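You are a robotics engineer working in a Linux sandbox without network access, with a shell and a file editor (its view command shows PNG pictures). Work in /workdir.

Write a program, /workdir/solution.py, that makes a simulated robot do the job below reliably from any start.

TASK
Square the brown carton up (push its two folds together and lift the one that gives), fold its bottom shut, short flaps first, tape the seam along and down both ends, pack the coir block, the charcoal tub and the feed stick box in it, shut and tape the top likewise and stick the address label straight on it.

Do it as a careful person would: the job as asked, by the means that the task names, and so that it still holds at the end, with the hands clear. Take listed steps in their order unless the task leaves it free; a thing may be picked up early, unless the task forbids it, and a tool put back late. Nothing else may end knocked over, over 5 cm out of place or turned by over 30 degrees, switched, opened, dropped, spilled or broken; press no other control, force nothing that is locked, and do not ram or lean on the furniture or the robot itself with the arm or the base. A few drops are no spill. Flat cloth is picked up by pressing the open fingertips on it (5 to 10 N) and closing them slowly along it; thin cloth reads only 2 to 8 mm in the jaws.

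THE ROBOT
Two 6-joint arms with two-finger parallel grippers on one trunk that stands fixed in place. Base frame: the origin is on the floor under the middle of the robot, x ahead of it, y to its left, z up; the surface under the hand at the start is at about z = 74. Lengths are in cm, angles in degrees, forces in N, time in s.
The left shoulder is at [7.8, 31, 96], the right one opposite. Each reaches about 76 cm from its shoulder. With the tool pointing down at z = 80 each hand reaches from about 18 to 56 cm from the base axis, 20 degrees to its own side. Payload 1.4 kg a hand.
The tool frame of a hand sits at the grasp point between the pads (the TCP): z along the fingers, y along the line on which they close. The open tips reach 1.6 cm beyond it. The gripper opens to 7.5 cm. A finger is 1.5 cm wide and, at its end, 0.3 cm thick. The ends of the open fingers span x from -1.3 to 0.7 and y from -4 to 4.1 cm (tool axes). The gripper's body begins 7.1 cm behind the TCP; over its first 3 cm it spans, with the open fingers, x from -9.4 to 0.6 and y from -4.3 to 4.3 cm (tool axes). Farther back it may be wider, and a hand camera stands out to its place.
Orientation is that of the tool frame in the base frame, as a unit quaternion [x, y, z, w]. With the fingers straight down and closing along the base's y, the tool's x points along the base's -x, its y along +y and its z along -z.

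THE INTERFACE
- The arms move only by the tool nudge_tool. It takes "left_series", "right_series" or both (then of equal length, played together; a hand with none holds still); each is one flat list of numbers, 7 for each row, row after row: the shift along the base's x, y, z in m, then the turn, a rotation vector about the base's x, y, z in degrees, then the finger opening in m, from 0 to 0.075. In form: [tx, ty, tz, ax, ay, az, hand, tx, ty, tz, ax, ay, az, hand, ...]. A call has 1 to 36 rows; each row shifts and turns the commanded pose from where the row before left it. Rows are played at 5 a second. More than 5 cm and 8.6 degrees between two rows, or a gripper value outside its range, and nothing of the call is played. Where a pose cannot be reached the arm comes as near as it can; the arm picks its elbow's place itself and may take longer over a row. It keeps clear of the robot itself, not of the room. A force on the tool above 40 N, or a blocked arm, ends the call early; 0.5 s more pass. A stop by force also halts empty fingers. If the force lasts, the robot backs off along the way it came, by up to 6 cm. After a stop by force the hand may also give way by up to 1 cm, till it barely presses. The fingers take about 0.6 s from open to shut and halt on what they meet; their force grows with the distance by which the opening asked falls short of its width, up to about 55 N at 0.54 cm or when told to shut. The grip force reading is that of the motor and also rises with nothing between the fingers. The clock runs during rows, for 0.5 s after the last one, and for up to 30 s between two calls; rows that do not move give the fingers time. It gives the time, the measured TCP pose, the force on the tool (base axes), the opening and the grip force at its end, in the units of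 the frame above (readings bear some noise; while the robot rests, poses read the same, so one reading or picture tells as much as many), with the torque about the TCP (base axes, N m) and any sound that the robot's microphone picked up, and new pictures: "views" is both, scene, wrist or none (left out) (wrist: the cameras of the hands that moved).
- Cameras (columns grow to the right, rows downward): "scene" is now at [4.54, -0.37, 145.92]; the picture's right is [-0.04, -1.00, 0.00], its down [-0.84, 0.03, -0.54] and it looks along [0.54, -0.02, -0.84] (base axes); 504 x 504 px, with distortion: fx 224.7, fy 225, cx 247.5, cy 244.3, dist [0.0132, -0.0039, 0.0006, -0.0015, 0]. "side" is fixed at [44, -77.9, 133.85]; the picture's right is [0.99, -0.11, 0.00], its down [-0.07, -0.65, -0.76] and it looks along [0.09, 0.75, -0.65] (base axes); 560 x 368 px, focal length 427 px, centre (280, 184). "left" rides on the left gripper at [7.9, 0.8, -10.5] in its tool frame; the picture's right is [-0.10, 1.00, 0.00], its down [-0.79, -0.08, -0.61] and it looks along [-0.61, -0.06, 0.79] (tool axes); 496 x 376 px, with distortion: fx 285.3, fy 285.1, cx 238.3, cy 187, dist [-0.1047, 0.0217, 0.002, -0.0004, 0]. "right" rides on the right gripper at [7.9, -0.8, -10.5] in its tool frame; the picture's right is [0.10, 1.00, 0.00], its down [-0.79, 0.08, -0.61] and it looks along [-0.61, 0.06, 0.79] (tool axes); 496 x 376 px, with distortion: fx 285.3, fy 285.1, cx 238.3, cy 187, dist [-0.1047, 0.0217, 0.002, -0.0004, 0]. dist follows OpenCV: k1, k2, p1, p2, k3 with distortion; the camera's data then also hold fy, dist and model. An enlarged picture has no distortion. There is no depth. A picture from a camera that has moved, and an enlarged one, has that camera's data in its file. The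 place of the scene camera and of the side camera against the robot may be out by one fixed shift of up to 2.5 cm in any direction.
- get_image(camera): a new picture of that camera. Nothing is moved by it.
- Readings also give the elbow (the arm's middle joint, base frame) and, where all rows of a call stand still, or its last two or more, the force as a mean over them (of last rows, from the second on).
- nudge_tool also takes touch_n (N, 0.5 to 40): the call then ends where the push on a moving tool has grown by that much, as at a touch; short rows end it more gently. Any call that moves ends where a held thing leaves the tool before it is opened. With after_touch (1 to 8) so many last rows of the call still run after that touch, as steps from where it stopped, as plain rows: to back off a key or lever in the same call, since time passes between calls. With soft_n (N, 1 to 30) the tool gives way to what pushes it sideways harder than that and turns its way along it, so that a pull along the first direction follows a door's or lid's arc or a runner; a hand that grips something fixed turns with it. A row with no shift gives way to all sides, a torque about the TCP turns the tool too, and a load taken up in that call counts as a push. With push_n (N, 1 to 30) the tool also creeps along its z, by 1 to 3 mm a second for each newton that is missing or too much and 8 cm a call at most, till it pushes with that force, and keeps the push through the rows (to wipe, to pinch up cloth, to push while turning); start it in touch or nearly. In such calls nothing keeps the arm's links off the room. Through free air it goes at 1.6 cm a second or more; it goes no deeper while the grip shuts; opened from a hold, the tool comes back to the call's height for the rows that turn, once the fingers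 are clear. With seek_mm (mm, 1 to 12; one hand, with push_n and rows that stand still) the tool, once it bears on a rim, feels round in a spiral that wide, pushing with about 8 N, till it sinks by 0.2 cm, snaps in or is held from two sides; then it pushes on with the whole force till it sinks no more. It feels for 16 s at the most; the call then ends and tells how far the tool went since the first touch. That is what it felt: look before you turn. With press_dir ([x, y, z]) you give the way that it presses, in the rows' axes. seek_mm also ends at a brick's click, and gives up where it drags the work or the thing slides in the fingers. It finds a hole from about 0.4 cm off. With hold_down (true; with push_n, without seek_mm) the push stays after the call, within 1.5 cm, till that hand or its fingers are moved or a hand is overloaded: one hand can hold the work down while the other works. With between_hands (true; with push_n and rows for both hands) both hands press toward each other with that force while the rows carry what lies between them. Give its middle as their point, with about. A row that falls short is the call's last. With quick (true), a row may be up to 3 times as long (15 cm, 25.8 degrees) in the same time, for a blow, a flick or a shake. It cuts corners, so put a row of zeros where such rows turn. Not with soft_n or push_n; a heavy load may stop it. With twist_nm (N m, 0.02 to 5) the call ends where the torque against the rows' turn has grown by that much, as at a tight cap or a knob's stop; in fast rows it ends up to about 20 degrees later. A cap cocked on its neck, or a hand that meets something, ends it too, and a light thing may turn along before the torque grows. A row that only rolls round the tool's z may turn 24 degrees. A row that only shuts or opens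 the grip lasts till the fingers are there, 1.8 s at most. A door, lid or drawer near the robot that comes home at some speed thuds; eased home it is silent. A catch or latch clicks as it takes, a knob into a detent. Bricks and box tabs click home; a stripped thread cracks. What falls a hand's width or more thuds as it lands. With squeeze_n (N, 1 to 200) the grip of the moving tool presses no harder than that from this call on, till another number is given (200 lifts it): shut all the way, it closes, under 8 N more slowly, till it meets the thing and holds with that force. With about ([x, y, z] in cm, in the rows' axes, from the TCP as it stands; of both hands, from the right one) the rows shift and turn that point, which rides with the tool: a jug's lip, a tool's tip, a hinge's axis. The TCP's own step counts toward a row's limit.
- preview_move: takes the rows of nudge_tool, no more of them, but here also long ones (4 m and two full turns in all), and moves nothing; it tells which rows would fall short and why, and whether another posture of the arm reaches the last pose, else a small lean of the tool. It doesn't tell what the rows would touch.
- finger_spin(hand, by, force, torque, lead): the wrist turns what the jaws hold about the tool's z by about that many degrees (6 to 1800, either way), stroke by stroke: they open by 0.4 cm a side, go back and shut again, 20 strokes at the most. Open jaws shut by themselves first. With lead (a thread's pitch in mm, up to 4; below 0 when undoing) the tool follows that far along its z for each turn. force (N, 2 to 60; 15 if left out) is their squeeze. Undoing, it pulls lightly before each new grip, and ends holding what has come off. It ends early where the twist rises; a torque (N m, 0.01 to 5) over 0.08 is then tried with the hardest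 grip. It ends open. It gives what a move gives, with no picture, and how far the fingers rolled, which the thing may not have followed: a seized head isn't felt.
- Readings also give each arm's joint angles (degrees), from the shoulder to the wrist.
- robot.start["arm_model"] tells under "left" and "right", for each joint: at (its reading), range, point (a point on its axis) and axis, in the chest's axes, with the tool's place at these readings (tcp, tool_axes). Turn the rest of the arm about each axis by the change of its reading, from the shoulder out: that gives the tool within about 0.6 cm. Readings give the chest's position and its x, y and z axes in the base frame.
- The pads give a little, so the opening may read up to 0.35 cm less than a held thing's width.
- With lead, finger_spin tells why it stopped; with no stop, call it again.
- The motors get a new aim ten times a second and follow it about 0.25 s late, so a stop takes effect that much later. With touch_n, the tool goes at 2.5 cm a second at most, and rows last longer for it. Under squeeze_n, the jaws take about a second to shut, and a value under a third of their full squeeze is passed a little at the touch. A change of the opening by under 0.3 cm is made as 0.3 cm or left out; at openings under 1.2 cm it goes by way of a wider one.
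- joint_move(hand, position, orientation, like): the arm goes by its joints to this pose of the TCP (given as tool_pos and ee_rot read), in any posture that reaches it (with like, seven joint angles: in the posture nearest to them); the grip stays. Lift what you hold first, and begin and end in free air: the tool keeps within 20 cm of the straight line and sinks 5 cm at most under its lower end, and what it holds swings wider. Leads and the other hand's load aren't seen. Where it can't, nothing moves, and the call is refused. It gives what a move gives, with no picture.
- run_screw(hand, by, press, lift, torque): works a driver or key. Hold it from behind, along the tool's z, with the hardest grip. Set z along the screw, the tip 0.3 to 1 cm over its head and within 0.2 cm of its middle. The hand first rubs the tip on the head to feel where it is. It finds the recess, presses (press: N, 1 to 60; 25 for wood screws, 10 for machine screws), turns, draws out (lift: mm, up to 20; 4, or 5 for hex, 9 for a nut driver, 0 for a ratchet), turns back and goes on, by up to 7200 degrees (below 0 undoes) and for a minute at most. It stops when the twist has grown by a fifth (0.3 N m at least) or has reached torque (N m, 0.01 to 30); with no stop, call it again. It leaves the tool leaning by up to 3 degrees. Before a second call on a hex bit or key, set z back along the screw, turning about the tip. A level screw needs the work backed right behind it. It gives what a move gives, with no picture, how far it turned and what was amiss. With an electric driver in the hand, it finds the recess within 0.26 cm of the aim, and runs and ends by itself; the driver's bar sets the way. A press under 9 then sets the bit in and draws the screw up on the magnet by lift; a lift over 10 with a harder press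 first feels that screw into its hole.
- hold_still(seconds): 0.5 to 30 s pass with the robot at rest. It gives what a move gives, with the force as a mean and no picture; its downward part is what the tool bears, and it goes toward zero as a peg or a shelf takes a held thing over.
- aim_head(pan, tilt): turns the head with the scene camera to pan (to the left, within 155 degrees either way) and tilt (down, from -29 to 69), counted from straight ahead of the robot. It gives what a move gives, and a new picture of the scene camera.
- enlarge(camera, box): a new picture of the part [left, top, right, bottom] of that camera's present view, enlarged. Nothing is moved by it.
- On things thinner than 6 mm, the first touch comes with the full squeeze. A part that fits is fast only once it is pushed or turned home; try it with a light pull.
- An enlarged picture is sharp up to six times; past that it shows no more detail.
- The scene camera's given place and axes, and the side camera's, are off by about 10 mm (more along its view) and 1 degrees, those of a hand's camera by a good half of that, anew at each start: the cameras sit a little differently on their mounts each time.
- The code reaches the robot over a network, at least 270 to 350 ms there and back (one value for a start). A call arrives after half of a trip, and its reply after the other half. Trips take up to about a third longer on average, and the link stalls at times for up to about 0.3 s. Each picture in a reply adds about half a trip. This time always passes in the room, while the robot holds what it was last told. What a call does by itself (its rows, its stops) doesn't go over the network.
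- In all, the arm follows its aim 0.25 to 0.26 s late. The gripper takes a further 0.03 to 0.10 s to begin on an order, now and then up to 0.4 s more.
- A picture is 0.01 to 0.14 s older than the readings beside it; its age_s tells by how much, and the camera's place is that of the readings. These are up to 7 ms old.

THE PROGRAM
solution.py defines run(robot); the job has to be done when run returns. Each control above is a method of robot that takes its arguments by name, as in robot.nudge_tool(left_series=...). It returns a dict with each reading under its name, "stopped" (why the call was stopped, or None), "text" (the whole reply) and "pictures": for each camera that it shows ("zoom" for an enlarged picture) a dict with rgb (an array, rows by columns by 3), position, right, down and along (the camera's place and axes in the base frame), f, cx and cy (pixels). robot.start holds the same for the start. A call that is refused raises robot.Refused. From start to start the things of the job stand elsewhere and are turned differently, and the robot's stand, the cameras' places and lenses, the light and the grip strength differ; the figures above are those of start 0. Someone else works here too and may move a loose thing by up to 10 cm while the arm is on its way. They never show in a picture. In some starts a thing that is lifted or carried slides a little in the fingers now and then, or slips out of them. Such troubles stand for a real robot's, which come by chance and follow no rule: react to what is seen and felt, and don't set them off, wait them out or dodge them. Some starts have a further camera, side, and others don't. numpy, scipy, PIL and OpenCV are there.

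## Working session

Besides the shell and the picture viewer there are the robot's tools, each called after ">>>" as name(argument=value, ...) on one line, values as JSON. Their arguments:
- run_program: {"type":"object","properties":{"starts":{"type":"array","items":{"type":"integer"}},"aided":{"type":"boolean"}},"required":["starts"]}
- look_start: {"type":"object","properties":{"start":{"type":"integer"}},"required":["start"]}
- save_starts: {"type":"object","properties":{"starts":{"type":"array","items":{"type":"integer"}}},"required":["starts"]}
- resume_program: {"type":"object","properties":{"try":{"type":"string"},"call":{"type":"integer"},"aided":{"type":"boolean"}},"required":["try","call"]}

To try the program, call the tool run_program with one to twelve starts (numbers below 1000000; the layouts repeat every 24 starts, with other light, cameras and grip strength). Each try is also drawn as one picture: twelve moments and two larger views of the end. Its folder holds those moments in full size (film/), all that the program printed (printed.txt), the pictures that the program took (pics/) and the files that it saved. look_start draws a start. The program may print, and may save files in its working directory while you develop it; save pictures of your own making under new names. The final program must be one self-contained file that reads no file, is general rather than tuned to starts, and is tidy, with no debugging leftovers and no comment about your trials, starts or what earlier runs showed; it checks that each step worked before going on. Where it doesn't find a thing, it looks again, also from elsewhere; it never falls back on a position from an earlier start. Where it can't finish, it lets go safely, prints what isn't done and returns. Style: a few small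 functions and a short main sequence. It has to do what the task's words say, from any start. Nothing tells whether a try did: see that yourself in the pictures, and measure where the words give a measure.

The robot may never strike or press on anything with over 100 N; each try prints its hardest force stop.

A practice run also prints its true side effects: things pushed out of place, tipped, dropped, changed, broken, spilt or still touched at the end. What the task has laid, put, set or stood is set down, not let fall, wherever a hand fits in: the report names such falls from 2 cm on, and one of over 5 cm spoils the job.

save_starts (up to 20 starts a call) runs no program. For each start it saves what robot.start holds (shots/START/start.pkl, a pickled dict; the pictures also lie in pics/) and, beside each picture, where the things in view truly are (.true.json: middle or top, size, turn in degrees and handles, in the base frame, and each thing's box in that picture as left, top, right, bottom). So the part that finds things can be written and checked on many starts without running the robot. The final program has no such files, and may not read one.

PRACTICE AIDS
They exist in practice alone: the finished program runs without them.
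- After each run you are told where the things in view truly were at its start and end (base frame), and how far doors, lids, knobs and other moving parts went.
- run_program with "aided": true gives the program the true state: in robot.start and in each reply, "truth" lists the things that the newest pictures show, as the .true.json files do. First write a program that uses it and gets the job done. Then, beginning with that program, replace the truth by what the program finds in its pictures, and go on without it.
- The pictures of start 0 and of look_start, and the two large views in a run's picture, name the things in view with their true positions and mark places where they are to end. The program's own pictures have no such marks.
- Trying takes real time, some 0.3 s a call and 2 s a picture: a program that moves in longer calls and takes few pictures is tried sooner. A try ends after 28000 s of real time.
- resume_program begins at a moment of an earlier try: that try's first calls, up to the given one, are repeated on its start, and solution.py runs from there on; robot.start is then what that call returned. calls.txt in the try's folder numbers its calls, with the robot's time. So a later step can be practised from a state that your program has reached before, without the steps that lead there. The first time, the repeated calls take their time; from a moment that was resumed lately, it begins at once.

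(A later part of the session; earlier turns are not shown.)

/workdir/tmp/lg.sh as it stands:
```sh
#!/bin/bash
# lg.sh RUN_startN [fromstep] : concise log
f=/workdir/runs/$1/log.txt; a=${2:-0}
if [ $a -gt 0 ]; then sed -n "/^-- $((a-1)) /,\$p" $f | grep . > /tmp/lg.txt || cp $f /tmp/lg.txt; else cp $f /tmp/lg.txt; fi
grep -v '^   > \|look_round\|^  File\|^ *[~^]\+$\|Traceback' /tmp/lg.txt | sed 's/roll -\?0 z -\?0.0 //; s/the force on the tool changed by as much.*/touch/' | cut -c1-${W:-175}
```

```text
truly, at the start (base frame, cm): coir block middle [40.1, -0.9, 75.8], turned -3.0 degrees; brown carton inside top [32.9, -19.4, 81.8], turned -81.0 degrees; charcoal tub middle [29.0, 4.2, 76.8], turned -21.0 degrees; feed stick box middle [41.3, 8.9, 75.5], turned -36.0 degrees; address label middle [56.0, 2.8, 81.5], turned -110.0 degrees; brown carton front bottom flap middle [28.5, -20.1, 74.2], turned to 0.0 degrees (shut 90.0, open 0.0); brown carton left bottom flap middle [28.4, -16.6, 74.8], turned to 0.0 degrees (shut 90.0, open 0.0); brown carton left wall middle [36.7, -15.2, 74.8], turned to 2.0 degrees (shut 90.0, open 0.0); brown carton back bottom flap middle [30.9, -34.9, 75.1], turned to 0.0 degrees (shut 90.0, open 0.0); brown carton back wall middle [39.7, -33.5, 75.1], turned to 178.0 degrees (shut 90.0, open 0.0); brown carton front top flap middle [46.1, -17.3, 74.2], turned to 0.0 degrees (shut 90.0, open 0.0); brown carton left top flap middle [45.1, -13.9, 74.8], turned to 0.0 degrees (shut 90.0, open 0.0); brown carton back top flap middle [48.5, -32.1, 75.1], turned to 0.0 degrees (shut 90.0, open 0.0); label feeder middle [58.5, 1.9, 77.7], turned -110.0 degrees; green tape gun middle [45.2, -59.7, 76.9], turned 5.0 degrees
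truly, at the end (base frame, cm): brown carton middle [49.8, -20.9, 79.2], turned -60.0 degrees; coir block middle [28.9, -6.0, 76.6], turned 136.0 degrees; brown carton inside top [43.2, -24.7, 74.8], turned -60.0 degrees; charcoal tub middle [28.7, 4.5, 76.8], turned -21.0 degrees; feed stick box middle [41.3, 8.9, 75.5], turned -36.0 degrees; address label middle [56.0, 2.8, 81.5], turned -110.0 degrees; brown carton left wall middle [37.8, -15.3, 79.2], turned to 87.4 degrees (shut 90.0, open 0.0); brown carton left top flap middle [37.8, -15.3, 87.7], turned to 0.0 degrees (shut 90.0, open 0.0); brown carton left bottom flap middle [39.8, -18.5, 74.6], turned to 90.0 degrees (shut 90.0, open 0.0); brown carton back bottom flap middle [40.1, -27.2, 74.2], turned to 90.3 degrees (shut 90.0, open 0.0); brown carton back wall middle [36.8, -29.1, 79.2], turned to 92.6 degrees (shut 90.0, open 0.0); brown carton front bottom flap middle [46.5, -22.8, 74.2], turned to 90.3 degrees (shut 90.0, open 0.0); brown carton back top flap middle [36.9, -29.1, 88.1], turned to 1.2 degrees (shut 90.0, open 0.0); brown carton front top flap middle [49.8, -20.9, 88.1], turned to 0.6 degrees (shut 90.0, open 0.0); label feeder middle [58.5, 1.9, 77.7], turned -110.0 degrees; brown carton right bottom flap middle [46.8, -31.5, 74.6], turned to 90.0 degrees (shut 90.0, open 0.0)
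truly, parts that move: brown carton front bottom flap turns from 90 (shut) to 0 (open) degrees: 0 at the start, -1.6 to 90.4 on the way, 90.3 at the end; brown carton left bottom flap turns from 90 (shut) to 0 (open) degrees: 0 at the start, -0.7 to 148.9 on the way, 90 at the end; brown carton left wall turns from 90 (shut) to 0 (open) degrees: 2 at the start, 2 to 135 on the way, 87.4 at the end; brown carton back bottom flap turns from 90 (shut) to 0 (open) degrees: 0 at the start, -18.7 to 90.4 on the way, 90.3 at the end; brown carton back wall turns from 90 (shut) to 0 (open) degrees: 178 at the start, 45 to 178 on the way, 92.6 at the end; brown carton front top flap turns from 90 (shut) to 0 (open) degrees: 0 at the start, -0.5 to 2.1 on the way, 0.6 at the end; brown carton left top flap turns from 90 (shut) to 0 (open) degrees: 0 at the start, 0 to 0 on the way, 0 at the end; brown carton back top flap turns from 90 (shut) to 0 (open) degrees: 0 at the start, -1.5 to 3.7 on the way, 1.2 at the end
step 8 FAILED Failed('gave up') troubles 9 real 2966

start 132: the program ran to its end; ended at 2019 s after 628 calls; force stops 0; side effects: none; picture: runs/094_start132/film.png
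truly, at the start (base frame, cm): brown carton middle [49.6, -8.8, 74.2], turned -120.0 degrees; coir block middle [37.0, 11.8, 75.8], turned -161.0 degrees; brown carton inside top [45.7, -6.6, 81.8], turned -120.0 degrees; charcoal tub middle [35.8, 21.2, 76.8], turned -146.0 degrees; feed stick box middle [49.6, 18.5, 75.5], turned 111.0 degrees; address label middle [61.0, 14.3, 81.5], turned -111.0 degrees; brown carton back bottom flap middle [34.4, -17.4, 75.1], turned to 0.0 degrees (shut 90.0, open 0.0); brown carton right bottom flap middle [33.0, -20.7, 74.4], turned to -0.0 degrees (shut 90.0, open 0.0); brown carton front bottom flap middle [41.9, -4.4, 74.2], turned to 0.0 degrees (shut 90.0, open 0.0); brown carton back wall middle [42.2, -21.8, 75.1], turned to 178.0 degrees (shut 90.0, open 0.0); brown carton left bottom flap middle [44.0, -1.5, 74.8], turned to 0.0 degrees (shut 90.0, open 0.0); brown carton left wall middle [51.3, -5.8, 74.8], turned to 2.0 degrees (shut 90.0, open 0.0); brown carton back top flap middle [49.9, -26.2, 75.1], turned to 0.0 degrees (shut 90.0, open 0.0); brown carton front top flap middle [57.3, -13.2, 74.2], turned to 0.0 degrees (shut 90.0, open 0.0); brown carton left top flap middle [58.7, -10.0, 74.8], turned to 0.0 degrees (shut 90.0, open 0.0); label feeder middle [63.4, 13.3, 77.7], turned -111.0 degrees
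truly, at the end (base frame, cm): brown carton middle [50.0, -16.1, 79.2], turned -59.0 degrees; coir block middle [47.7, -18.1, 76.5], turned 119.0 degrees; brown carton inside top [43.4, -20.0, 74.8], turned -59.0 degrees; charcoal tub middle [42.1, -20.1, 77.1], turned -165.0 degrees; feed stick box middle [45.5, -26.8, 76.2], turned 120.0 degrees; address label middle [45.9, -18.8, 84.5], turned -149.0 degrees; green tape gun middle [49.7, -45.4, 76.9], turned 15.0 degrees; brown carton back wall middle [37.1, -24.5, 79.2], turned to 92.4 degrees (shut 90.0, open 0.0); brown carton back top flap middle [40.4, -22.5, 84.3], turned to 90.2 degrees (shut 90.0, open 0.0); brown carton right top flap middle [47.2, -26.7, 83.9], turned to 90.0 degrees (shut 90.0, open 0.0); brown carton right wall middle [49.2, -29.9, 79.2], turned to 87.6 degrees (shut 90.0, open 0.0)
truly, parts that move: brown carton back bottom flap turns from 90 (shut) to 0 (open) degrees: 0 at the start, -16.5 to 90.4 on the way, 90 at the end; brown carton right bottom flap turns from 90 (shut) to 0 (open) degrees: -0 at the start, -0.2 to 150.2 on the way, 89.7 at the end; brown carton front bottom flap turns from 90 (shut) to 0 (open) degrees: 0 at the start, -3.7 to 90.4 on the way, 90 at the end; brown carton back wall turns from 90 (shut) to 0 (open) degrees: 178 at the start, 45 to 178 on the way, 92.4 at the end; brown carton left bottom flap turns from 90 (shut) to 0 (open) degrees: 0 at the start, 0 to 149.8 on the way, 89.7 at the end; brown carton left wall turns from 90 (shut) to 0 (open) degrees: 2 at the start, 2 to 135 on the way, 87.6 at the end; brown carton back top flap turns from 90 (shut) to 0 (open) degrees: 0 at the start, -2.1 to 90.3 on the way, 90.2 at the end; brown carton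 front top flap turns from 90 (shut) to 0 (open) degrees: 0 at the start, -0.1 to 90.3 on the way, 90.3 at the end
step 16 ok troubles 1 real 4364

start 133: the program ran to its end; ended at 1970 s after 633 calls; force stops 0; side effects: none; picture: runs/094_start133/film.png
truly, at the start (base frame, cm): coir block middle [27.7, 9.2, 75.8], turned -64.0 degrees; brown carton inside top [25.0, -18.1, 81.8], turned -80.0 degrees; charcoal tub middle [43.9, 0.4, 76.8], turned 34.0 degrees; feed stick box middle [40.2, 11.3, 75.5], turned 119.0 degrees; address label middle [53.6, 7.9, 81.5], turned -96.0 degrees; brown carton back wall middle [31.9, -32.2, 75.1], turned to 178.0 degrees (shut 90.0, open 0.0); brown carton back top flap middle [40.7, -30.7, 75.1], turned to 0.0 degrees (shut 90.0, open 0.0); brown carton right wall middle [32.5, -35.6, 74.4], turned to 2.0 degrees (shut 90.0, open 0.0); brown carton back bottom flap middle [23.1, -33.6, 75.1], turned to 0.0 degrees (shut 90.0, open 0.0); brown carton right bottom flap middle [24.1, -37.0, 74.4], turned to -0.0 degrees (shut 90.0, open 0.0); brown carton front top flap middle [38.2, -15.9, 74.2], turned to 0.0 degrees (shut 90.0, open 0.0); brown carton left wall middle [28.8, -13.9, 74.8], turned to 2.0 degrees (shut 90.0, open 0.0); brown carton left top flap middle [37.2, -12.5, 74.8], turned to 0.0 degrees (shut 90.0, open 0.0); brown carton front bottom flap middle [20.7, -18.8, 74.2], turned to 0.0 degrees (shut 90.0, open 0.0); brown carton left bottom flap middle [20.5, -15.3, 74.8], turned to 0.0 degrees (shut 90.0, open 0.0); green tape gun middle [40.4, -52.8, 76.9], turned -2.0 degrees
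truly, at the end (base frame, cm): brown carton middle [50.9, -15.9, 79.2], turned -61.0 degrees; coir block middle [48.7, -18.0, 76.5], turned 117.0 degrees; brown carton inside top [44.2, -19.6, 74.8], turned -61.0 degrees; charcoal tub middle [43.0, -19.7, 77.1], turned 3.0 degrees; feed stick box middle [46.1, -26.3, 76.2], turned 120.0 degrees; address label middle [46.7, -18.1, 84.5], turned -150.0 degrees; green tape gun middle [39.4, -53.4, 76.9], turned -4.0 degrees; brown carton back wall middle [37.8, -23.9, 79.2], turned to 92.5 degrees (shut 90.0, open 0.0); brown carton back top flap middle [41.1, -22.0, 84.3], turned to 90.2 degrees (shut 90.0, open 0.0); brown carton right top flap middle [47.8, -26.4, 83.9], turned to 90.0 degrees (shut 90.0, open 0.0)
truly, parts that move: brown carton back wall turns from 90 (shut) to 0 (open) degrees: 178 at the start, 45 to 178 on the way, 92.5 at the end; brown carton back top flap turns from 90 (shut) to 0 (open) degrees: 0 at the start, -2.8 to 90.3 on the way, 90.2 at the end; brown carton right wall turns from 90 (shut) to 0 (open) degrees: 2 at the start, 2 to 135 on the way, 87.5 at the end; brown carton back bottom flap turns from 90 (shut) to 0 (open) degrees: 0 at the start, -19.2 to 90.3 on the way, 90 at the end; brown carton right bottom flap turns from 90 (shut) to 0 (open) degrees: -0 at the start, -0.7 to 148.9 on the way, 89.7 at the end; brown carton front top flap turns from 90 (shut) to 0 (open) degrees: 0 at the start, -0.7 to 90.4 on the way, 90.3 at the end; brown carton left wall turns from 90 (shut) to 0 (open) degrees: 2 at the start, 2 to 135 on the way, 87.5 at the end; brown carton left top flap turns from 90 (shut) to 0 (open) degrees: 0 at the start, 0 to 149.4 on the way, 90.5 at the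 end
step 16 ok troubles 0 real 4287

start 134: the program ran to its end; ended at 2126 s after 682 calls; force stops 0; side effects: none; picture: runs/094_start134/film.png
truly, at the start (base frame, cm): coir block middle [31.7, 2.8, 75.8], turned 160.0 degrees; brown carton inside top [34.7, -17.4, 81.8], turned -70.0 degrees; charcoal tub middle [32.5, 16.0, 76.8], turned 10.0 degrees; feed stick box middle [45.1, 11.5, 75.5], turned -94.0 degrees; address label middle [57.8, 9.7, 81.5], turned -88.0 degrees; brown carton left bottom flap middle [29.7, -15.5, 74.8], turned to 0.0 degrees (shut 90.0, open 0.0); brown carton front bottom flap middle [30.6, -18.9, 74.2], turned to 0.0 degrees (shut 90.0, open 0.0); brown carton left wall middle [37.7, -12.6, 74.8], turned to 2.0 degrees (shut 90.0, open 0.0); brown carton back bottom flap middle [35.7, -33.0, 75.1], turned to 0.0 degrees (shut 90.0, open 0.0); brown carton left top flap middle [45.7, -9.7, 74.8], turned to 0.0 degrees (shut 90.0, open 0.0); brown carton front top flap middle [47.2, -12.8, 74.2], turned to 0.0 degrees (shut 90.0, open 0.0); brown carton back wall middle [44.0, -30.0, 75.1], turned to 178.0 degrees (shut 90.0, open 0.0); brown carton back top flap middle [52.4, -26.9, 75.1], turned to 0.0 degrees (shut 90.0, open 0.0)
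truly, at the end (base frame, cm): brown carton middle [49.4, -16.2, 79.2], turned -57.0 degrees; coir block middle [47.4, -18.7, 76.5], turned 122.0 degrees; brown carton inside top [42.9, -20.3, 74.8], turned -57.0 degrees; charcoal tub middle [41.3, -20.6, 77.3], turned 77.0 degrees; feed stick box middle [45.1, -26.8, 76.2], turned 122.0 degrees; address label middle [45.5, -18.2, 84.5], turned -146.0 degrees; green tape gun middle [44.8, -52.1, 76.9], turned 7.0 degrees; brown carton back wall middle [36.8, -25.0, 79.2], turned to 92.5 degrees (shut 90.0, open 0.0); brown carton back top flap middle [40.0, -22.9, 84.3], turned to 90.2 degrees (shut 90.0, open 0.0); brown carton right top flap middle [46.9, -26.9, 83.9], turned to 90.0 degrees (shut 90.0, open 0.0)
truly, parts that move: brown carton left bottom flap turns from 90 (shut) to 0 (open) degrees: 0 at the start, 0 to 148.1 on the way, 89.7 at the end; brown carton front bottom flap turns from 90 (shut) to 0 (open) degrees: 0 at the start, -1.8 to 90.3 on the way, 90 at the end; brown carton left wall turns from 90 (shut) to 0 (open) degrees: 2 at the start, 2 to 135 on the way, 87.5 at the end; brown carton back bottom flap turns from 90 (shut) to 0 (open) degrees: 0 at the start, -19.1 to 90.3 on the way, 90 at the end; brown carton left top flap turns from 90 (shut) to 0 (open) degrees: 0 at the start, -0.1 to 150.7 on the way, 90.7 at the end; brown carton front top flap turns from 90 (shut) to 0 (open) degrees: 0 at the start, -0.5 to 90.3 on the way, 90.3 at the end; brown carton back wall turns from 90 (shut) to 0 (open) degrees: 178 at the start, 45 to 178 on the way, 92.5 at the end; brown carton back top flap turns from 90 (shut) to 0 (open) degrees: 0 at the start, -2.5 to 90.4 on the way, 90.2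 at the end
step 16 ok troubles 1 real 4691

start 136: the program ran to its end; ended at 2651 s after 814 calls; force stops 0; side effects: none; picture: runs/094_start136/film.png
truly, at the start (base frame, cm): coir block middle [46.0, 2.6, 75.8], turned 176.0 degrees; brown carton inside top [44.4, -16.8, 81.8], turned -80.0 degrees; charcoal tub middle [43.9, 12.5, 76.8], turned 49.0 degrees; feed stick box middle [56.4, 12.0, 75.5], turned 99.0 degrees; address label middle [66.7, 5.4, 81.5], turned -97.0 degrees; brown carton left bottom flap middle [39.8, -14.1, 74.8], turned to 0.0 degrees (shut 90.0, open 0.0); brown carton front bottom flap middle [40.1, -17.6, 74.2], turned to 0.0 degrees (shut 90.0, open 0.0); brown carton back bottom flap middle [42.8, -32.3, 75.1], turned to 0.0 degrees (shut 90.0, open 0.0); brown carton left wall middle [48.2, -12.5, 74.8], turned to 2.0 degrees (shut 90.0, open 0.0); brown carton back wall middle [51.5, -30.7, 75.1], turned to 178.0 degrees (shut 90.0, open 0.0); brown carton left top flap middle [56.5, -11.0, 74.8], turned to 0.0 degrees (shut 90.0, open 0.0); brown carton front top flap middle [57.6, -14.4, 74.2], turned to 0.0 degrees (shut 90.0, open 0.0); brown carton back top flap middle [60.3, -29.1, 75.1], turned to 0.0 degrees (shut 90.0, open 0.0)
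truly, at the end (base frame, cm): brown carton middle [53.6, -14.4, 79.2], turned -58.0 degrees; coir block middle [51.3, -16.7, 76.5], turned 121.0 degrees; brown carton inside top [47.1, -18.5, 74.8], turned -58.0 degrees; charcoal tub middle [45.8, -18.8, 77.1], turned 46.0 degrees; feed stick box middle [48.8, -24.9, 76.2], turned 123.0 degrees; address label middle [47.5, -17.4, 84.5], turned -147.0 degrees
truly, parts that move: brown carton left bottom flap turns from 90 (shut) to 0 (open) degrees: 0 at the start, -0.3 to 145.8 on the way, 89.7 at the end; brown carton front bottom flap turns from 90 (shut) to 0 (open) degrees: 0 at the start, -1.5 to 90.3 on the way, 90 at the end; brown carton back bottom flap turns from 90 (shut) to 0 (open) degrees: 0 at the start, -19.5 to 90.3 on the way, 90 at the end; brown carton left wall turns from 90 (shut) to 0 (open) degrees: 2 at the start, 2 to 135 on the way, 87.4 at the end; brown carton back wall turns from 90 (shut) to 0 (open) degrees: 178 at the start, 45 to 178 on the way, 92.6 at the end; brown carton left top flap turns from 90 (shut) to 0 (open) degrees: 0 at the start, 0 to 147.5 on the way, 90.1 at the end; brown carton front top flap turns from 90 (shut) to 0 (open) degrees: 0 at the start, -6.9 to 90.3 on the way, 90.3 at the end; brown carton back top flap turns from 90 (shut) to 0 (open) degrees: 0 at the start, -4.6 to 90.3 on the way, 90.2 at the end
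step 16 ok troubles 2 real 5465

start 137: the program ran to its end; ended at 1923 s after 646 calls; force stops 1, the hardest at 44 N; side effects: swap charcoal is still touched; picture: runs/094_start137/film.png
truly, at the start (base frame, cm): brown carton middle [33.4, -8.2, 74.2], turned -115.0 degrees; coir block middle [24.4, 11.3, 75.8], turned -155.0 degrees; brown carton inside top [29.4, -6.3, 81.8], turned -115.0 degrees; charcoal tub middle [22.8, 22.4, 76.8], turned -88.0 degrees; feed stick box middle [34.4, 12.4, 75.5], turned 88.0 degrees; address label middle [44.6, 14.9, 81.5], turned -68.0 degrees; brown carton left wall middle [34.9, -5.0, 74.8], turned to 2.0 degrees (shut 90.0, open 0.0); brown carton left bottom flap middle [27.3, -1.4, 74.8], turned to 0.0 degrees (shut 90.0, open 0.0); brown carton left top flap middle [42.6, -8.7, 74.8], turned to 0.0 degrees (shut 90.0, open 0.0); brown carton front bottom flap middle [25.4, -4.4, 74.2], turned to 0.0 degrees (shut 90.0, open 0.0); brown carton front top flap middle [41.5, -12.0, 74.2], turned to 0.0 degrees (shut 90.0, open 0.0); brown carton back wall middle [27.1, -21.8, 75.1], turned to 178.0 degrees (shut 90.0, open 0.0); brown carton back bottom flap middle [19.0, -18.0, 75.1], turned to 0.0 degrees (shut 90.0, open 0.0); brown carton back top flap middle [35.1, -25.6, 75.1], turned to 0.0 degrees (shut 90.0, open 0.0); brown carton right wall middle [25.6, -25.0, 74.4], turned to 2.0 degrees (shut 90.0, open 0.0); label feeder middle [47.0, 15.9, 77.7], turned -68.0 degrees
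truly, at the end (base frame, cm): brown carton middle [49.9, -16.6, 79.2], turned -63.0 degrees; coir block middle [47.3, -18.4, 76.5], turned -67.0 degrees; brown carton inside top [43.0, -20.1, 74.8], turned -63.0 degrees; charcoal tub middle [31.4, 7.0, 76.5], turned -113.0 degrees; feed stick box middle [44.6, -26.8, 76.2], turned -63.0 degrees; address label middle [44.6, 14.9, 81.5], turned -68.0 degrees; label feeder middle [47.0, 15.9, 77.7], turned -68.0 degrees; brown carton left wall middle [38.1, -10.4, 79.2], turned to 87.5 degrees (shut 90.0, open 0.0); brown carton left top flap middle [38.1, -10.4, 87.7], turned to -0.0 degrees (shut 90.0, open 0.0); brown carton left bottom flap middle [40.0, -13.7, 74.6], turned to 89.9 degrees (shut 90.0, open 0.0); brown carton back bottom flap middle [39.9, -22.4, 74.2], turned to 90.3 degrees (shut 90.0, open 0.0); brown carton front top flap middle [49.9, -16.6, 88.1], turned to 0.7 degrees (shut 90.0, open 0.0); brown carton back wall middle [36.5, -24.1, 79.2], turned to 92.5 degrees (shut 90.0, open 0.0); brown carton back top flap middle [36.5, -24.1, 88.1], turned to 0.6 degrees (shut 90.0, open 0.0); brown carton right bottom flap middle [46.4, -27.0, 74.6], turned to 89.9 degrees (shut 90.0, open 0.0); brown carton right wall middle [48.2, -30.3, 79.2], turned to 87.5 degrees (shut 90.0, open 0.0)
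truly, parts that move: brown carton left wall turns from 90 (shut) to 0 (open) degrees: 2 at the start, 2 to 135 on the way, 87.5 at the end; brown carton left bottom flap turns from 90 (shut) to 0 (open) degrees: 0 at the start, 0 to 148.2 on the way, 89.9 at the end; brown carton left top flap turns from 90 (shut) to 0 (open) degrees: 0 at the start, 0 to 0 on the way, -0 at the end; brown carton front bottom flap turns from 90 (shut) to 0 (open) degrees: 0 at the start, -4.1 to 90.4 on the way, 90.2 at the end; brown carton front top flap turns from 90 (shut) to 0 (open) degrees: 0 at the start, -0.1 to 3.2 on the way, 0.7 at the end; brown carton back wall turns from 90 (shut) to 0 (open) degrees: 178 at the start, 45 to 178 on the way, 92.5 at the end; brown carton back bottom flap turns from 90 (shut) to 0 (open) degrees: 0 at the start, -16 to 90.4 on the way, 90.3 at the end; brown carton back top flap turns from 90 (shut) to 0 (open) degrees: 0 at the start, -1.6 to 1.6 on the way, 0.6 at the end
step 10 FAILED Failed('gave up') troubles 13 real 3868

start 138: the program ran to its end; ended at 2034 s after 642 calls; force stops 0; side effects: none; picture: runs/094_start138/film.png
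truly, at the start (base frame, cm): brown carton middle [42.9, -15.6, 74.2], turned -64.0 degrees; coir block middle [34.7, 2.2, 75.8], turned -24.0 degrees; brown carton inside top [38.9, -17.6, 81.8], turned -64.0 degrees; charcoal tub middle [34.2, 13.3, 76.8], turned -113.0 degrees; feed stick box middle [46.4, 10.5, 75.5], turned -108.0 degrees; address label middle [57.1, 8.7, 81.5], turned -76.0 degrees; brown carton left bottom flap middle [33.7, -16.2, 74.8], turned to 0.0 degrees (shut 90.0, open 0.0); brown carton front bottom flap middle [34.9, -19.5, 74.2], turned to 0.0 degrees (shut 90.0, open 0.0); brown carton left wall middle [41.3, -12.5, 74.8], turned to 2.0 degrees (shut 90.0, open 0.0); brown carton left top flap middle [49.0, -8.7, 74.8], turned to 0.0 degrees (shut 90.0, open 0.0); label feeder middle [59.6, 9.3, 77.7], turned -76.0 degrees; brown carton back bottom flap middle [41.5, -33.0, 75.1], turned to 0.0 degrees (shut 90.0, open 0.0); brown carton front top flap middle [50.9, -11.7, 74.2], turned to 0.0 degrees (shut 90.0, open 0.0); brown carton back wall middle [49.5, -29.1, 75.1], turned to 178.0 degrees (shut 90.0, open 0.0); brown carton back top flap middle [57.5, -25.1, 75.1], turned to 0.0 degrees (shut 90.0, open 0.0); green tape gun middle [42.9, -51.9, 76.9], turned 5.0 degrees
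truly, at the end (base frame, cm): brown carton middle [51.1, -18.5, 79.2], turned -64.0 degrees; coir block middle [48.9, -20.6, 76.5], turned -65.0 degrees; brown carton inside top [44.2, -21.8, 74.8], turned -64.0 degrees; charcoal tub middle [42.9, -22.0, 77.1], turned -107.0 degrees; feed stick box middle [45.9, -28.9, 76.2], turned -63.0 degrees; address label middle [47.2, -20.8, 84.5], turned -154.0 degrees; green tape gun middle [42.5, -52.0, 76.9], turned 4.0 degrees; brown carton back wall middle [37.6, -25.8, 79.2], turned to 92.5 degrees (shut 90.0, open 0.0); brown carton back top flap middle [41.0, -24.1, 84.3], turned to 90.2 degrees (shut 90.0, open 0.0); brown carton right top flap middle [47.4, -28.8, 83.9], turned to 90.0 degrees (shut 90.0, open 0.0); brown carton right wall middle [49.2, -32.2, 79.2], turned to 87.5 degrees (shut 90.0, open 0.0)
truly, parts that move: brown carton left bottom flap turns from 90 (shut) to 0 (open) degrees: 0 at the start, 0 to 146.5 on the way, 89.7 at the end; brown carton front bottom flap turns from 90 (shut) to 0 (open) degrees: 0 at the start, -2.1 to 90.4 on the way, 90 at the end; brown carton left wall turns from 90 (shut) to 0 (open) degrees: 2 at the start, 2 to 135 on the way, 87.5 at the end; brown carton left top flap turns from 90 (shut) to 0 (open) degrees: 0 at the start, -2.4 to 147.3 on the way, 90 at the end; brown carton back bottom flap turns from 90 (shut) to 0 (open) degrees: 0 at the start, -17.6 to 90.4 on the way, 90 at the end; brown carton front top flap turns from 90 (shut) to 0 (open) degrees: 0 at the start, -0.1 to 90.3 on the way, 90.3 at the end; brown carton back wall turns from 90 (shut) to 0 (open) degrees: 178 at the start, 45 to 178 on the way, 92.5 at the end; brown carton back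 top flap turns from 90 (shut) to 0 (open) degrees: 0 at the start, -1 to 90.3 on the way, 90.2 at the end
step 16 ok troubles 2 real 4383

start 141: the program ran to its end; ended at 2460 s after 773 calls; force stops 0; side effects: none; picture: runs/094_start141/film.png
truly, at the start (base frame, cm): brown carton middle [53.0, -24.5, 74.2], turned -90.0 degrees; coir block middle [44.0, -7.0, 75.8], turned -2.0 degrees; brown carton inside top [48.5, -24.5, 81.8], turned -90.0 degrees; charcoal tub middle [38.4, 4.4, 76.8], turned -84.0 degrees; feed stick box middle [56.0, -6.4, 75.5], turned 76.0 degrees; address label middle [64.5, -3.0, 81.5], turned -90.0 degrees; brown carton front bottom flap middle [44.1, -24.5, 74.2], turned to 0.0 degrees (shut 90.0, open 0.0); brown carton left bottom flap middle [44.5, -21.0, 74.8], turned to 0.0 degrees (shut 90.0, open 0.0); brown carton back bottom flap middle [44.1, -39.5, 75.1], turned to 0.0 degrees (shut 90.0, open 0.0); brown carton left wall middle [53.0, -21.0, 74.8], turned to 2.0 degrees (shut 90.0, open 0.0); brown carton back wall middle [53.0, -39.5, 75.1], turned to 178.0 degrees (shut 90.0, open 0.0); brown carton left top flap middle [61.5, -21.0, 74.8], turned to 0.0 degrees (shut 90.0, open 0.0); brown carton front top flap middle [61.9, -24.5, 74.2], turned to 0.0 degrees (shut 90.0, open 0.0); brown carton back top flap middle [61.9, -39.5, 75.1], turned to 0.0 degrees (shut 90.0, open 0.0); green tape gun middle [54.7, -60.2, 76.9], turned 4.0 degrees
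truly, at the end (base frame, cm): brown carton middle [54.4, -20.5, 79.2], turned -57.0 degrees; coir block middle [52.9, -23.4, 76.4], turned -57.0 degrees; brown carton inside top [48.0, -24.7, 74.8], turned -57.0 degrees; charcoal tub middle [46.9, -24.9, 77.1], turned 64.0 degrees; feed stick box middle [50.4, -31.1, 76.2], turned -58.0 degrees; address label middle [50.5, -23.0, 84.5], turned -147.0 degrees; brown carton back wall middle [41.5, -28.9, 79.2], turned to 90.2 degrees (shut 90.0, open 0.0); brown carton back top flap middle [44.7, -26.8, 84.3], turned to 90.2 degrees (shut 90.0, open 0.0); green tape gun middle [54.4, -60.7, 76.9], turned 3.0 degrees
truly, parts that move: brown carton front bottom flap turns from 90 (shut) to 0 (open) degrees: 0 at the start, -2.7 to 90.3 on the way, 90 at the end; brown carton left bottom flap turns from 90 (shut) to 0 (open) degrees: 0 at the start, -1 to 146.2 on the way, 89.7 at the end; brown carton back bottom flap turns from 90 (shut) to 0 (open) degrees: 0 at the start, -17.8 to 90.3 on the way, 90 at the end; brown carton left wall turns from 90 (shut) to 0 (open) degrees: 2 at the start, 2 to 135 on the way, 89.8 at the end; brown carton back wall turns from 90 (shut) to 0 (open) degrees: 178 at the start, 45 to 178 on the way, 90.2 at the end; brown carton left top flap turns from 90 (shut) to 0 (open) degrees: 0 at the start, 0 to 147.5 on the way, 90 at the end; brown carton front top flap turns from 90 (shut) to 0 (open) degrees: 0 at the start, -0.7 to 90.3 on the way, 90.3 at the end; brown carton back top flap turns from 90 (shut) to 0 (open) degrees: 0 at the start, -2.3 to 90.3 on the way, 90.2 at the end
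step 16 ok troubles 5 real 5164

start 143: the program ran to its end; ended at 2324 s after 723 calls; force stops 0; side effects: none; picture: runs/094_start143/film.png
truly, at the start (base frame, cm): brown carton middle [53.1, -24.0, 74.2], turned -86.0 degrees; coir block middle [48.5, -7.2, 75.8], turned 0.0 degrees; brown carton inside top [48.6, -24.4, 81.8], turned -86.0 degrees; charcoal tub middle [40.3, 1.4, 76.8], turned -80.0 degrees; feed stick box middle [53.8, 1.9, 75.5], turned -166.0 degrees; address label middle [66.6, -2.1, 81.5], turned -86.0 degrees; brown carton left bottom flap middle [44.3, -21.2, 74.8], turned to 0.0 degrees (shut 90.0, open 0.0); brown carton front bottom flap middle [44.2, -24.7, 74.2], turned to 0.0 degrees (shut 90.0, open 0.0); brown carton back bottom flap middle [45.4, -39.7, 75.1], turned to 0.0 degrees (shut 90.0, open 0.0); brown carton left wall middle [52.8, -20.5, 74.8], turned to 2.0 degrees (shut 90.0, open 0.0); brown carton back wall middle [54.2, -39.0, 75.1], turned to 178.0 degrees (shut 90.0, open 0.0); brown carton left top flap middle [61.3, -19.9, 74.8], turned to 0.0 degrees (shut 90.0, open 0.0); brown carton front top flap middle [61.9, -23.3, 74.2], turned to 0.0 degrees (shut 90.0, open 0.0); brown carton back top flap middle [63.1, -38.3, 75.1], turned to 0.0 degrees (shut 90.0, open 0.0)
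truly, at the end (base frame, cm): brown carton middle [54.7, -22.3, 79.2], turned -59.0 degrees; coir block middle [53.1, -25.2, 76.4], turned -60.0 degrees; brown carton inside top [48.2, -26.3, 74.8], turned -59.0 degrees; charcoal tub middle [46.9, -26.2, 77.1], turned -69.0 degrees; feed stick box middle [50.5, -32.7, 76.2], turned -60.0 degrees; address label middle [51.0, -25.1, 84.5], turned -148.0 degrees; brown carton back wall middle [41.6, -30.4, 79.2], turned to 90.3 degrees (shut 90.0, open 0.0); brown carton back top flap middle [44.9, -28.4, 84.3], turned to 90.2 degrees (shut 90.0, open 0.0); brown carton right top flap middle [52.0, -32.6, 83.9], turned to 90.0 degrees (shut 90.0, open 0.0); brown carton right wall middle [54.0, -35.9, 79.2], turned to 89.7 degrees (shut 90.0, open 0.0); green tape gun middle [56.0, -60.0, 76.9], turned -5.0 degrees
truly, parts that move: brown carton left bottom flap turns from 90 (shut) to 0 (open) degrees: 0 at the start, -0.5 to 146.4 on the way, 89.7 at the end; brown carton front bottom flap turns from 90 (shut) to 0 (open) degrees: 0 at the start, -2.8 to 90.3 on the way, 90 at the end; brown carton back bottom flap turns from 90 (shut) to 0 (open) degrees: 0 at the start, -17.2 to 90.3 on the way, 90 at the end; brown carton left wall turns from 90 (shut) to 0 (open) degrees: 2 at the start, 2 to 135 on the way, 89.7 at the end; brown carton back wall turns from 90 (shut) to 0 (open) degrees: 178 at the start, 45 to 178 on the way, 90.3 at the end; brown carton left top flap turns from 90 (shut) to 0 (open) degrees: 0 at the start, -2.4 to 145.8 on the way, 90 at the end; brown carton front top flap turns from 90 (shut) to 0 (open) degrees: 0 at the start, -2.6 to 90.3 on the way, 90.3 at the end; brown carton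 back top flap turns from 90 (shut) to 0 (open) degrees: 0 at the start, -3.4 to 90.3 on the way, 90.2 at the end
step 16 ok troubles 2 real 4908
```

```bash
cd /workdir; tmp/lg.sh 094_start131 7 | cut -c1-200 | tail -50; echo; tmp/lg.sh 094_start137 7 | cut -c1-200 | tail -70
```

```text
-- 7 turn the carton upright done, call 314, t 1054, real 2255
    locate:1104  coir b P(40.0,-0.1,74.0;-5) err [-0.1  0.8] -2
    confirm:1147  coir b P(40.2,-0.9,74.0;-4) err [0.1 0. ] -1
    confirm:1147  coir b P(40.1,-0.8,74.0;-4) err [0.  0.1] -1
    locate:1104  coir b P(39.2,1.0,74.0;140) err [-0.   0.8] -1
    confirm:1147  coir b P(39.4,0.2,74.0;140) err [0.1 0. ] -1
    confirm:1147  coir b P(39.6,0.1,74.0;140) err [ 0.3 -0.1] -1
  !! #336 pack:2315 trav. ['stopped in row 5 (right hand): the held thing left the tool; the commanded pose is now the measured one']
Trouble: a move was stopped in row 5 (right hand): the held thing left the tool.
    saw C[ 43.  -24.8  28.5 270. ] ang 84 bb=90 fb=90 lb=90 rb=90 ft=-4 rt=-5 q0.78  err [-0.3  0.2 -1.3 -0. ] ang -3 rt -5/-0
    locate:1104  coir b P(30.9,-2.5,74.0;146) err [0.5 1.4] -2
    again P(30.9,-2.5,74.0;146) None
Trouble: the coir block was not under the hand.
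    saw C[ 43.  -24.8  28.4 270. ] ang 84 bb=90 fb=90 lb=90 rb=90 ft=-3 rt=-5 q0.77  err [-0.3  0.2 -1.5 -0. ] ang -3 rt -5/-0
    locate:1104  coir b P(30.9,-2.5,74.0;146) err [0.5 1.4] -2
    confirm:1147  coir b P(29.5,-4.1,74.0;146) err [-0.9 -0.2] -2
    confirm:1147  coir b P(31.5,-3.6,74.0;147) err [1.1 0.3] -1
Trouble: the hand missed the coir block.
    saw C[ 43.  -24.8  28.6 270. ] ang 84 bb=90 fb=90 lb=90 rb=90 ft=-4 rt=-6 q0.78  err [-0.3  0.2 -1.2 -0. ] ang -3 rt -6/-0
    locate:1104  coir b P(30.1,-3.8,74.0;136) err [0.2 0.8] -10
    confirm:1147  coir b P(28.7,-4.4,74.0;142) err [-1.2  0.1] -4
    confirm:1147  coir b P(29.7,-3.3,74.0;144) err [-0.2  1.2] -2
Trouble: the hand missed the coir block.
    saw C[ 43.  -24.8  28.6 270. ] ang 84 bb=90 fb=90 lb=90 rb=90 ft=-4 rt=-5 q0.78  err [-0.3  0.2 -1.2 -0. ] ang -3 rt -5/-0
    locate:1104  coir b P(29.9,-4.0,74.0;136) err [0.3 1. ] -6
    confirm:1147  coir b P(28.3,-4.8,74.0;141) err [-1.3  0.2] -1
    confirm:1147  coir b P(29.5,-3.8,74.0;140) err [-0.1  1.2] -2
Trouble: the hand missed the coir block.
    saw C[ 43.  -24.8  28.6 270. ] ang 84 bb=90 fb=90 lb=90 rb=90 ft=-4 rt=-5 q0.78  err [-0.3  0.2 -1.2 -0. ] ang -3 rt -5/-0
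    locate:1104  coir b P(29.1,-4.9,74.0;133) err [0.  0.7] -8
    confirm:1147  coir b P(27.8,-5.4,74.0;139) err [-1.3  0.2] -2
    confirm:1147  coir b P(29.1,-4.5,74.0;139) err [-0.   1.1] -2
Trouble: the hand missed the coir block.
    saw C[ 43.  -24.9  28.2 270. ] ang 85 bb=90 fb=90 lb=90 rb=90 ft=-4 rt=-6 q0.77  err [-0.3  0.1 -1.6 -0. ] ang -3 rt -6/-0
    locate:1104  coir b P(29.0,-5.1,74.0;139) err [0.4 1.1] -0
    confirm:1147  coir b P(28.3,-5.0,74.0;139) err [-0.3  1.2] -0
    confirm:1147  coir b P(28.6,-5.1,74.0;137) err [-0.   1.1] -2
Trouble: the hand missed the coir block.
    saw C[ 43.  -24.9  28.6 270. ] ang 84 bb=90 fb=90 lb=90 rb=90 ft=-4 rt=-5 q0.78  err [-0.3  0.1 -1.2 -0. ] ang -3 rt -5/-0
    locate:1104  coir b P(29.2,-5.1,74.0;131) err [0.2 0.7] -8
    confirm:1147  coir b P(29.7,-5.5,74.0;137) err [0.7 0.3] -2
    confirm:1147  coir b P(28.9,-6.4,74.0;139) err [-0.1 -0.6] -0
Trouble: the hand missed the coir block.
    saw C[ 43.  -24.9  28.5 270. ] ang 84 bb=90 fb=90 lb=90 rb=90 ft=-4 rt=-6 q0.77  err [-0.3  0.2 -1.3 -0. ] ang -3 rt -6/-0
    locate:1104  coir b P(30.0,-4.2,74.0;137) err [0.6 1.2] 0
    confirm:1147  coir b P(29.2,-6.1,74.0;136) err [-0.2 -0.7] -1
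    confirm:1147  coir b P(29.3,-5.8,74.0;137) err [-0.1 -0.4] 0
Trouble: the hand missed the coir block.
    elif not attempt(job,globals()[step.__name__],*args): raise Failed('gave up')
sol.Failed: gave up

    confirm:1147  coir b P(23.2,12.1,74.0;18) err [-0.4 -0.2] 0
    confirm:1147  coir b P(23.2,12.1,74.0;17) err [-0.4 -0.2] -1
    locate:1104  coir b P(26.4,7.5,74.0;98) err [ 0.3 -0.1] 0
    confirm:1147  coir b P(26.4,7.2,74.0;97) err [ 0.3 -0.4] -0
    confirm:1147  coir b P(26.3,7.5,74.0;97) err [ 0.2 -0.1] -0
    saw C[ 43.1 -20.4  26.7 270. ] ang 88 bb=90 fb=90 lb=90 rb=90 lt=-2 q0.82  err [-0.2 -0.1 -0.   0. ] ang +0 
-- 8 pack the coir block done, call 445, t 1367, real 2830
    locate:1104  feed s P(34.4,12.2,74.0;86) err [ 0.  -0.2] -2
    confirm:1147  feed s P(34.3,12.3,74.0;88) err [-0.1 -0.1] 0
    confirm:1147  feed s P(34.2,12.3,74.0;88) err [-0.2 -0.1] 0
    locate:1104  feed s P(32.1,8.0,74.0;119) err [ 0.  -0.1] -1
    confirm:1147  feed s P(32.5,8.0,74.0;119) err [ 0.4 -0.1] -1
    confirm:1147  feed s P(32.5,8.1,74.0;120) err [0.4 0. ] -0
    saw C[ 43.1 -20.4  26.7 270. ] ang 88 bb=90 fb=90 lb=90 rb=90 lt=-2 q0.85  err [-0.1 -0.1 -0.1  0. ] ang +0 
-- 9 pack the feed stick box done, call 477, t 1469, real 3049
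    locate:1104  charco P(22.7,22.2,74.0;26) err [-0.1 -0.2] -0
    confirm:1147  charco P(22.6,22.3,74.0;26) err [-0.2 -0.1] -0
  !! #481 pick_up:1157 feel. ["left hand out of reach, approached as far as the arm can: row 6 (row 6: the arm would meet the robot's body; short by 0.6 cm and 0.0 degrees)"]
    confirm:1147  charco P(22.6,22.3,74.0;26) err [-0.2 -0.1] -0
    locate:1104  charco P(25.6,12.2,74.0;17) err [-0.1 -0.1] -0
    confirm:1147  charco P(26.0,12.5,74.0;17) err [0.3 0.2] -0
    confirm:1147  charco P(26.1,12.5,74.0;17) err [0.4 0.2] -0
  !! #497 pick_up:1164 _mv2. ['stopped in row 5 (right hand): the held thing left the tool; the commanded pose is now the measured one']
Trouble: a move was stopped in row 5 (right hand): the held thing left the tool.
    saw C[ 43.1 -20.4  26.7 270. ] ang 88 bb=90 fb=90 lb=90 rb=90 lt=-2 q0.85  err [-0.1 -0.1 -0.1  0. ] ang +0 
    locate:1104  charco P(29.3,16.9,74.0;-15) err [-0.3 -0.1] 0
    confirm:1147  charco P(30.1,16.8,74.0;-15) err [ 0.5 -0.2] 0
    confirm:1147  charco P(30.7,16.6,74.0;-15) err [ 0.8 -0.1] 0
Trouble: the charcoal tub slipped.
    saw C[ 43.1 -20.4  26.7 270. ] ang 88 bb=90 fb=90 lb=90 rb=90 lt=-2 q0.85  err [-0.1 -0.1 -0.1  0. ] ang +0 
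    locate:1104  charco P(31.3,16.9,74.0;-11) err [-0.1 -0.3] 0
    confirm:1147  charco P(30.7,15.6,74.0;-11) err [-0.7 -1.6] 0
    confirm:1147  charco P(30.4,14.7,74.0;-11) err [-1.  -2.5] 0
Trouble: the hand missed the charcoal tub.
    saw C[ 43.  -20.5  26.7 270. ] ang 88 bb=90 fb=90 lb=90 rb=90 lt=-2 q0.84  err [-0.2 -0.1 -0.1  0. ] ang +1 
    locate:1104  charco P(32.4,19.5,74.0;11) err [-0.2 -0.3] 0
    confirm:1147  charco P(30.9,20.1,74.0;11) err [-1.7  0.3] 0
    confirm:1147  charco P(30.1,20.3,74.0;11) err [-2.5  0.5] 0
Trouble: the hand missed the charcoal tub.
    saw C[ 43.1 -20.5  26.7 270. ] ang 88 bb=90 fb=90 lb=90 rb=90 lt=-3 q0.85  err [-0.1 -0.1 -0.2  0. ] ang +0 
    locate:1104  charco P(35.0,19.3,74.0;15) err [-0.2 -0.4] 0
    confirm:1147  charco P(34.8,20.1,74.0;15) err [-0.4  0.4] 0
    confirm:1147  charco P(34.4,20.5,74.0;15) err [-0.9  0.6] 0
Trouble: the hand missed the charcoal tub.
    saw C[ 43.  -20.5  26.7 270. ] ang 88 bb=90 fb=90 lb=90 rb=90 lt=-3 q0.85  err [-0.1 -0.1 -0.2  0. ] ang +0 
    locate:1104  charco P(34.4,20.5,74.0;-21) err [-0.5 -0. ] 0
    confirm:1147  charco P(33.1,20.4,74.0;-21) err [-1.8 -0.1] 0
    confirm:1147  charco P(32.5,21.8,74.0;-21) err [-2.5  1.4] 0
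    locate:1104  charco P(29.9,6.9,74.0;-28) err [-0.8 -0.1] -0
    confirm:1147  charco P(31.0,7.1,74.0;-28) err [0.3 0.1] -0
    confirm:1147  charco P(32.1,6.6,74.0;-28) err [ 1.4 -0.4] -0
  !! #595 pick_up:1161 set_. ['stopped in row 1 (right hand): the held thing left the tool; the commanded pose is now the measured one']
Trouble: the hand missed the charcoal tub.
    saw C[ 43.  -20.5  26.7 270. ] ang 88 bb=90 fb=90 lb=90 rb=90 lt=-3 q0.84  err [-0.2 -0.1 -0.2  0. ] ang +0 
    locate:1104  charco P(30.8,7.4,74.0;-11) err [-0.6 -0.3] -0
    confirm:1147  charco P(31.4,7.4,74.0;-11) err [ 0.  -0.3] -0
    confirm:1147  charco P(32.4,6.5,74.0;-11) err [ 1.  -1.2] -0
Trouble: the hand missed the charcoal tub.
    saw C[ 43.  -20.5  26.7 270. ] ang 88 bb=90 fb=90 lb=90 rb=90 lt=-3 q0.84  err [-0.2 -0.2 -0.2  0. ] ang +0 
    locate:1104  charco P(30.4,7.0,74.0;-4) err [-0.6 -0.2] -0
    confirm:1147  charco P(31.3,7.2,74.0;-4) err [0.3 0. ] -0
    confirm:1147  charco P(32.5,6.8,74.0;-4) err [ 1.5 -0.4] -0
Trouble: the hand missed the charcoal tub.
    saw C[ 43.  -20.6  26.6 270. ] ang 87 bb=90 fb=90 lb=90 rb=90 lt=-3 q0.84  err [-0.2 -0.2 -0.2  0. ] ang -0 
    locate:1104  charco P(30.2,6.7,74.0;16) err [-0.7 -0.2] -0
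    confirm:1147  charco P(31.4,7.3,74.0;16) err [0.5 0.4] -0
    confirm:1147  charco P(32.6,7.0,74.0;16) err [1.7 0.1] -0
Trouble: the hand missed the charcoal tub.
    elif not attempt(job,globals()[step.__name__],*args): raise Failed('gave up')
sol.Failed: gave up
```

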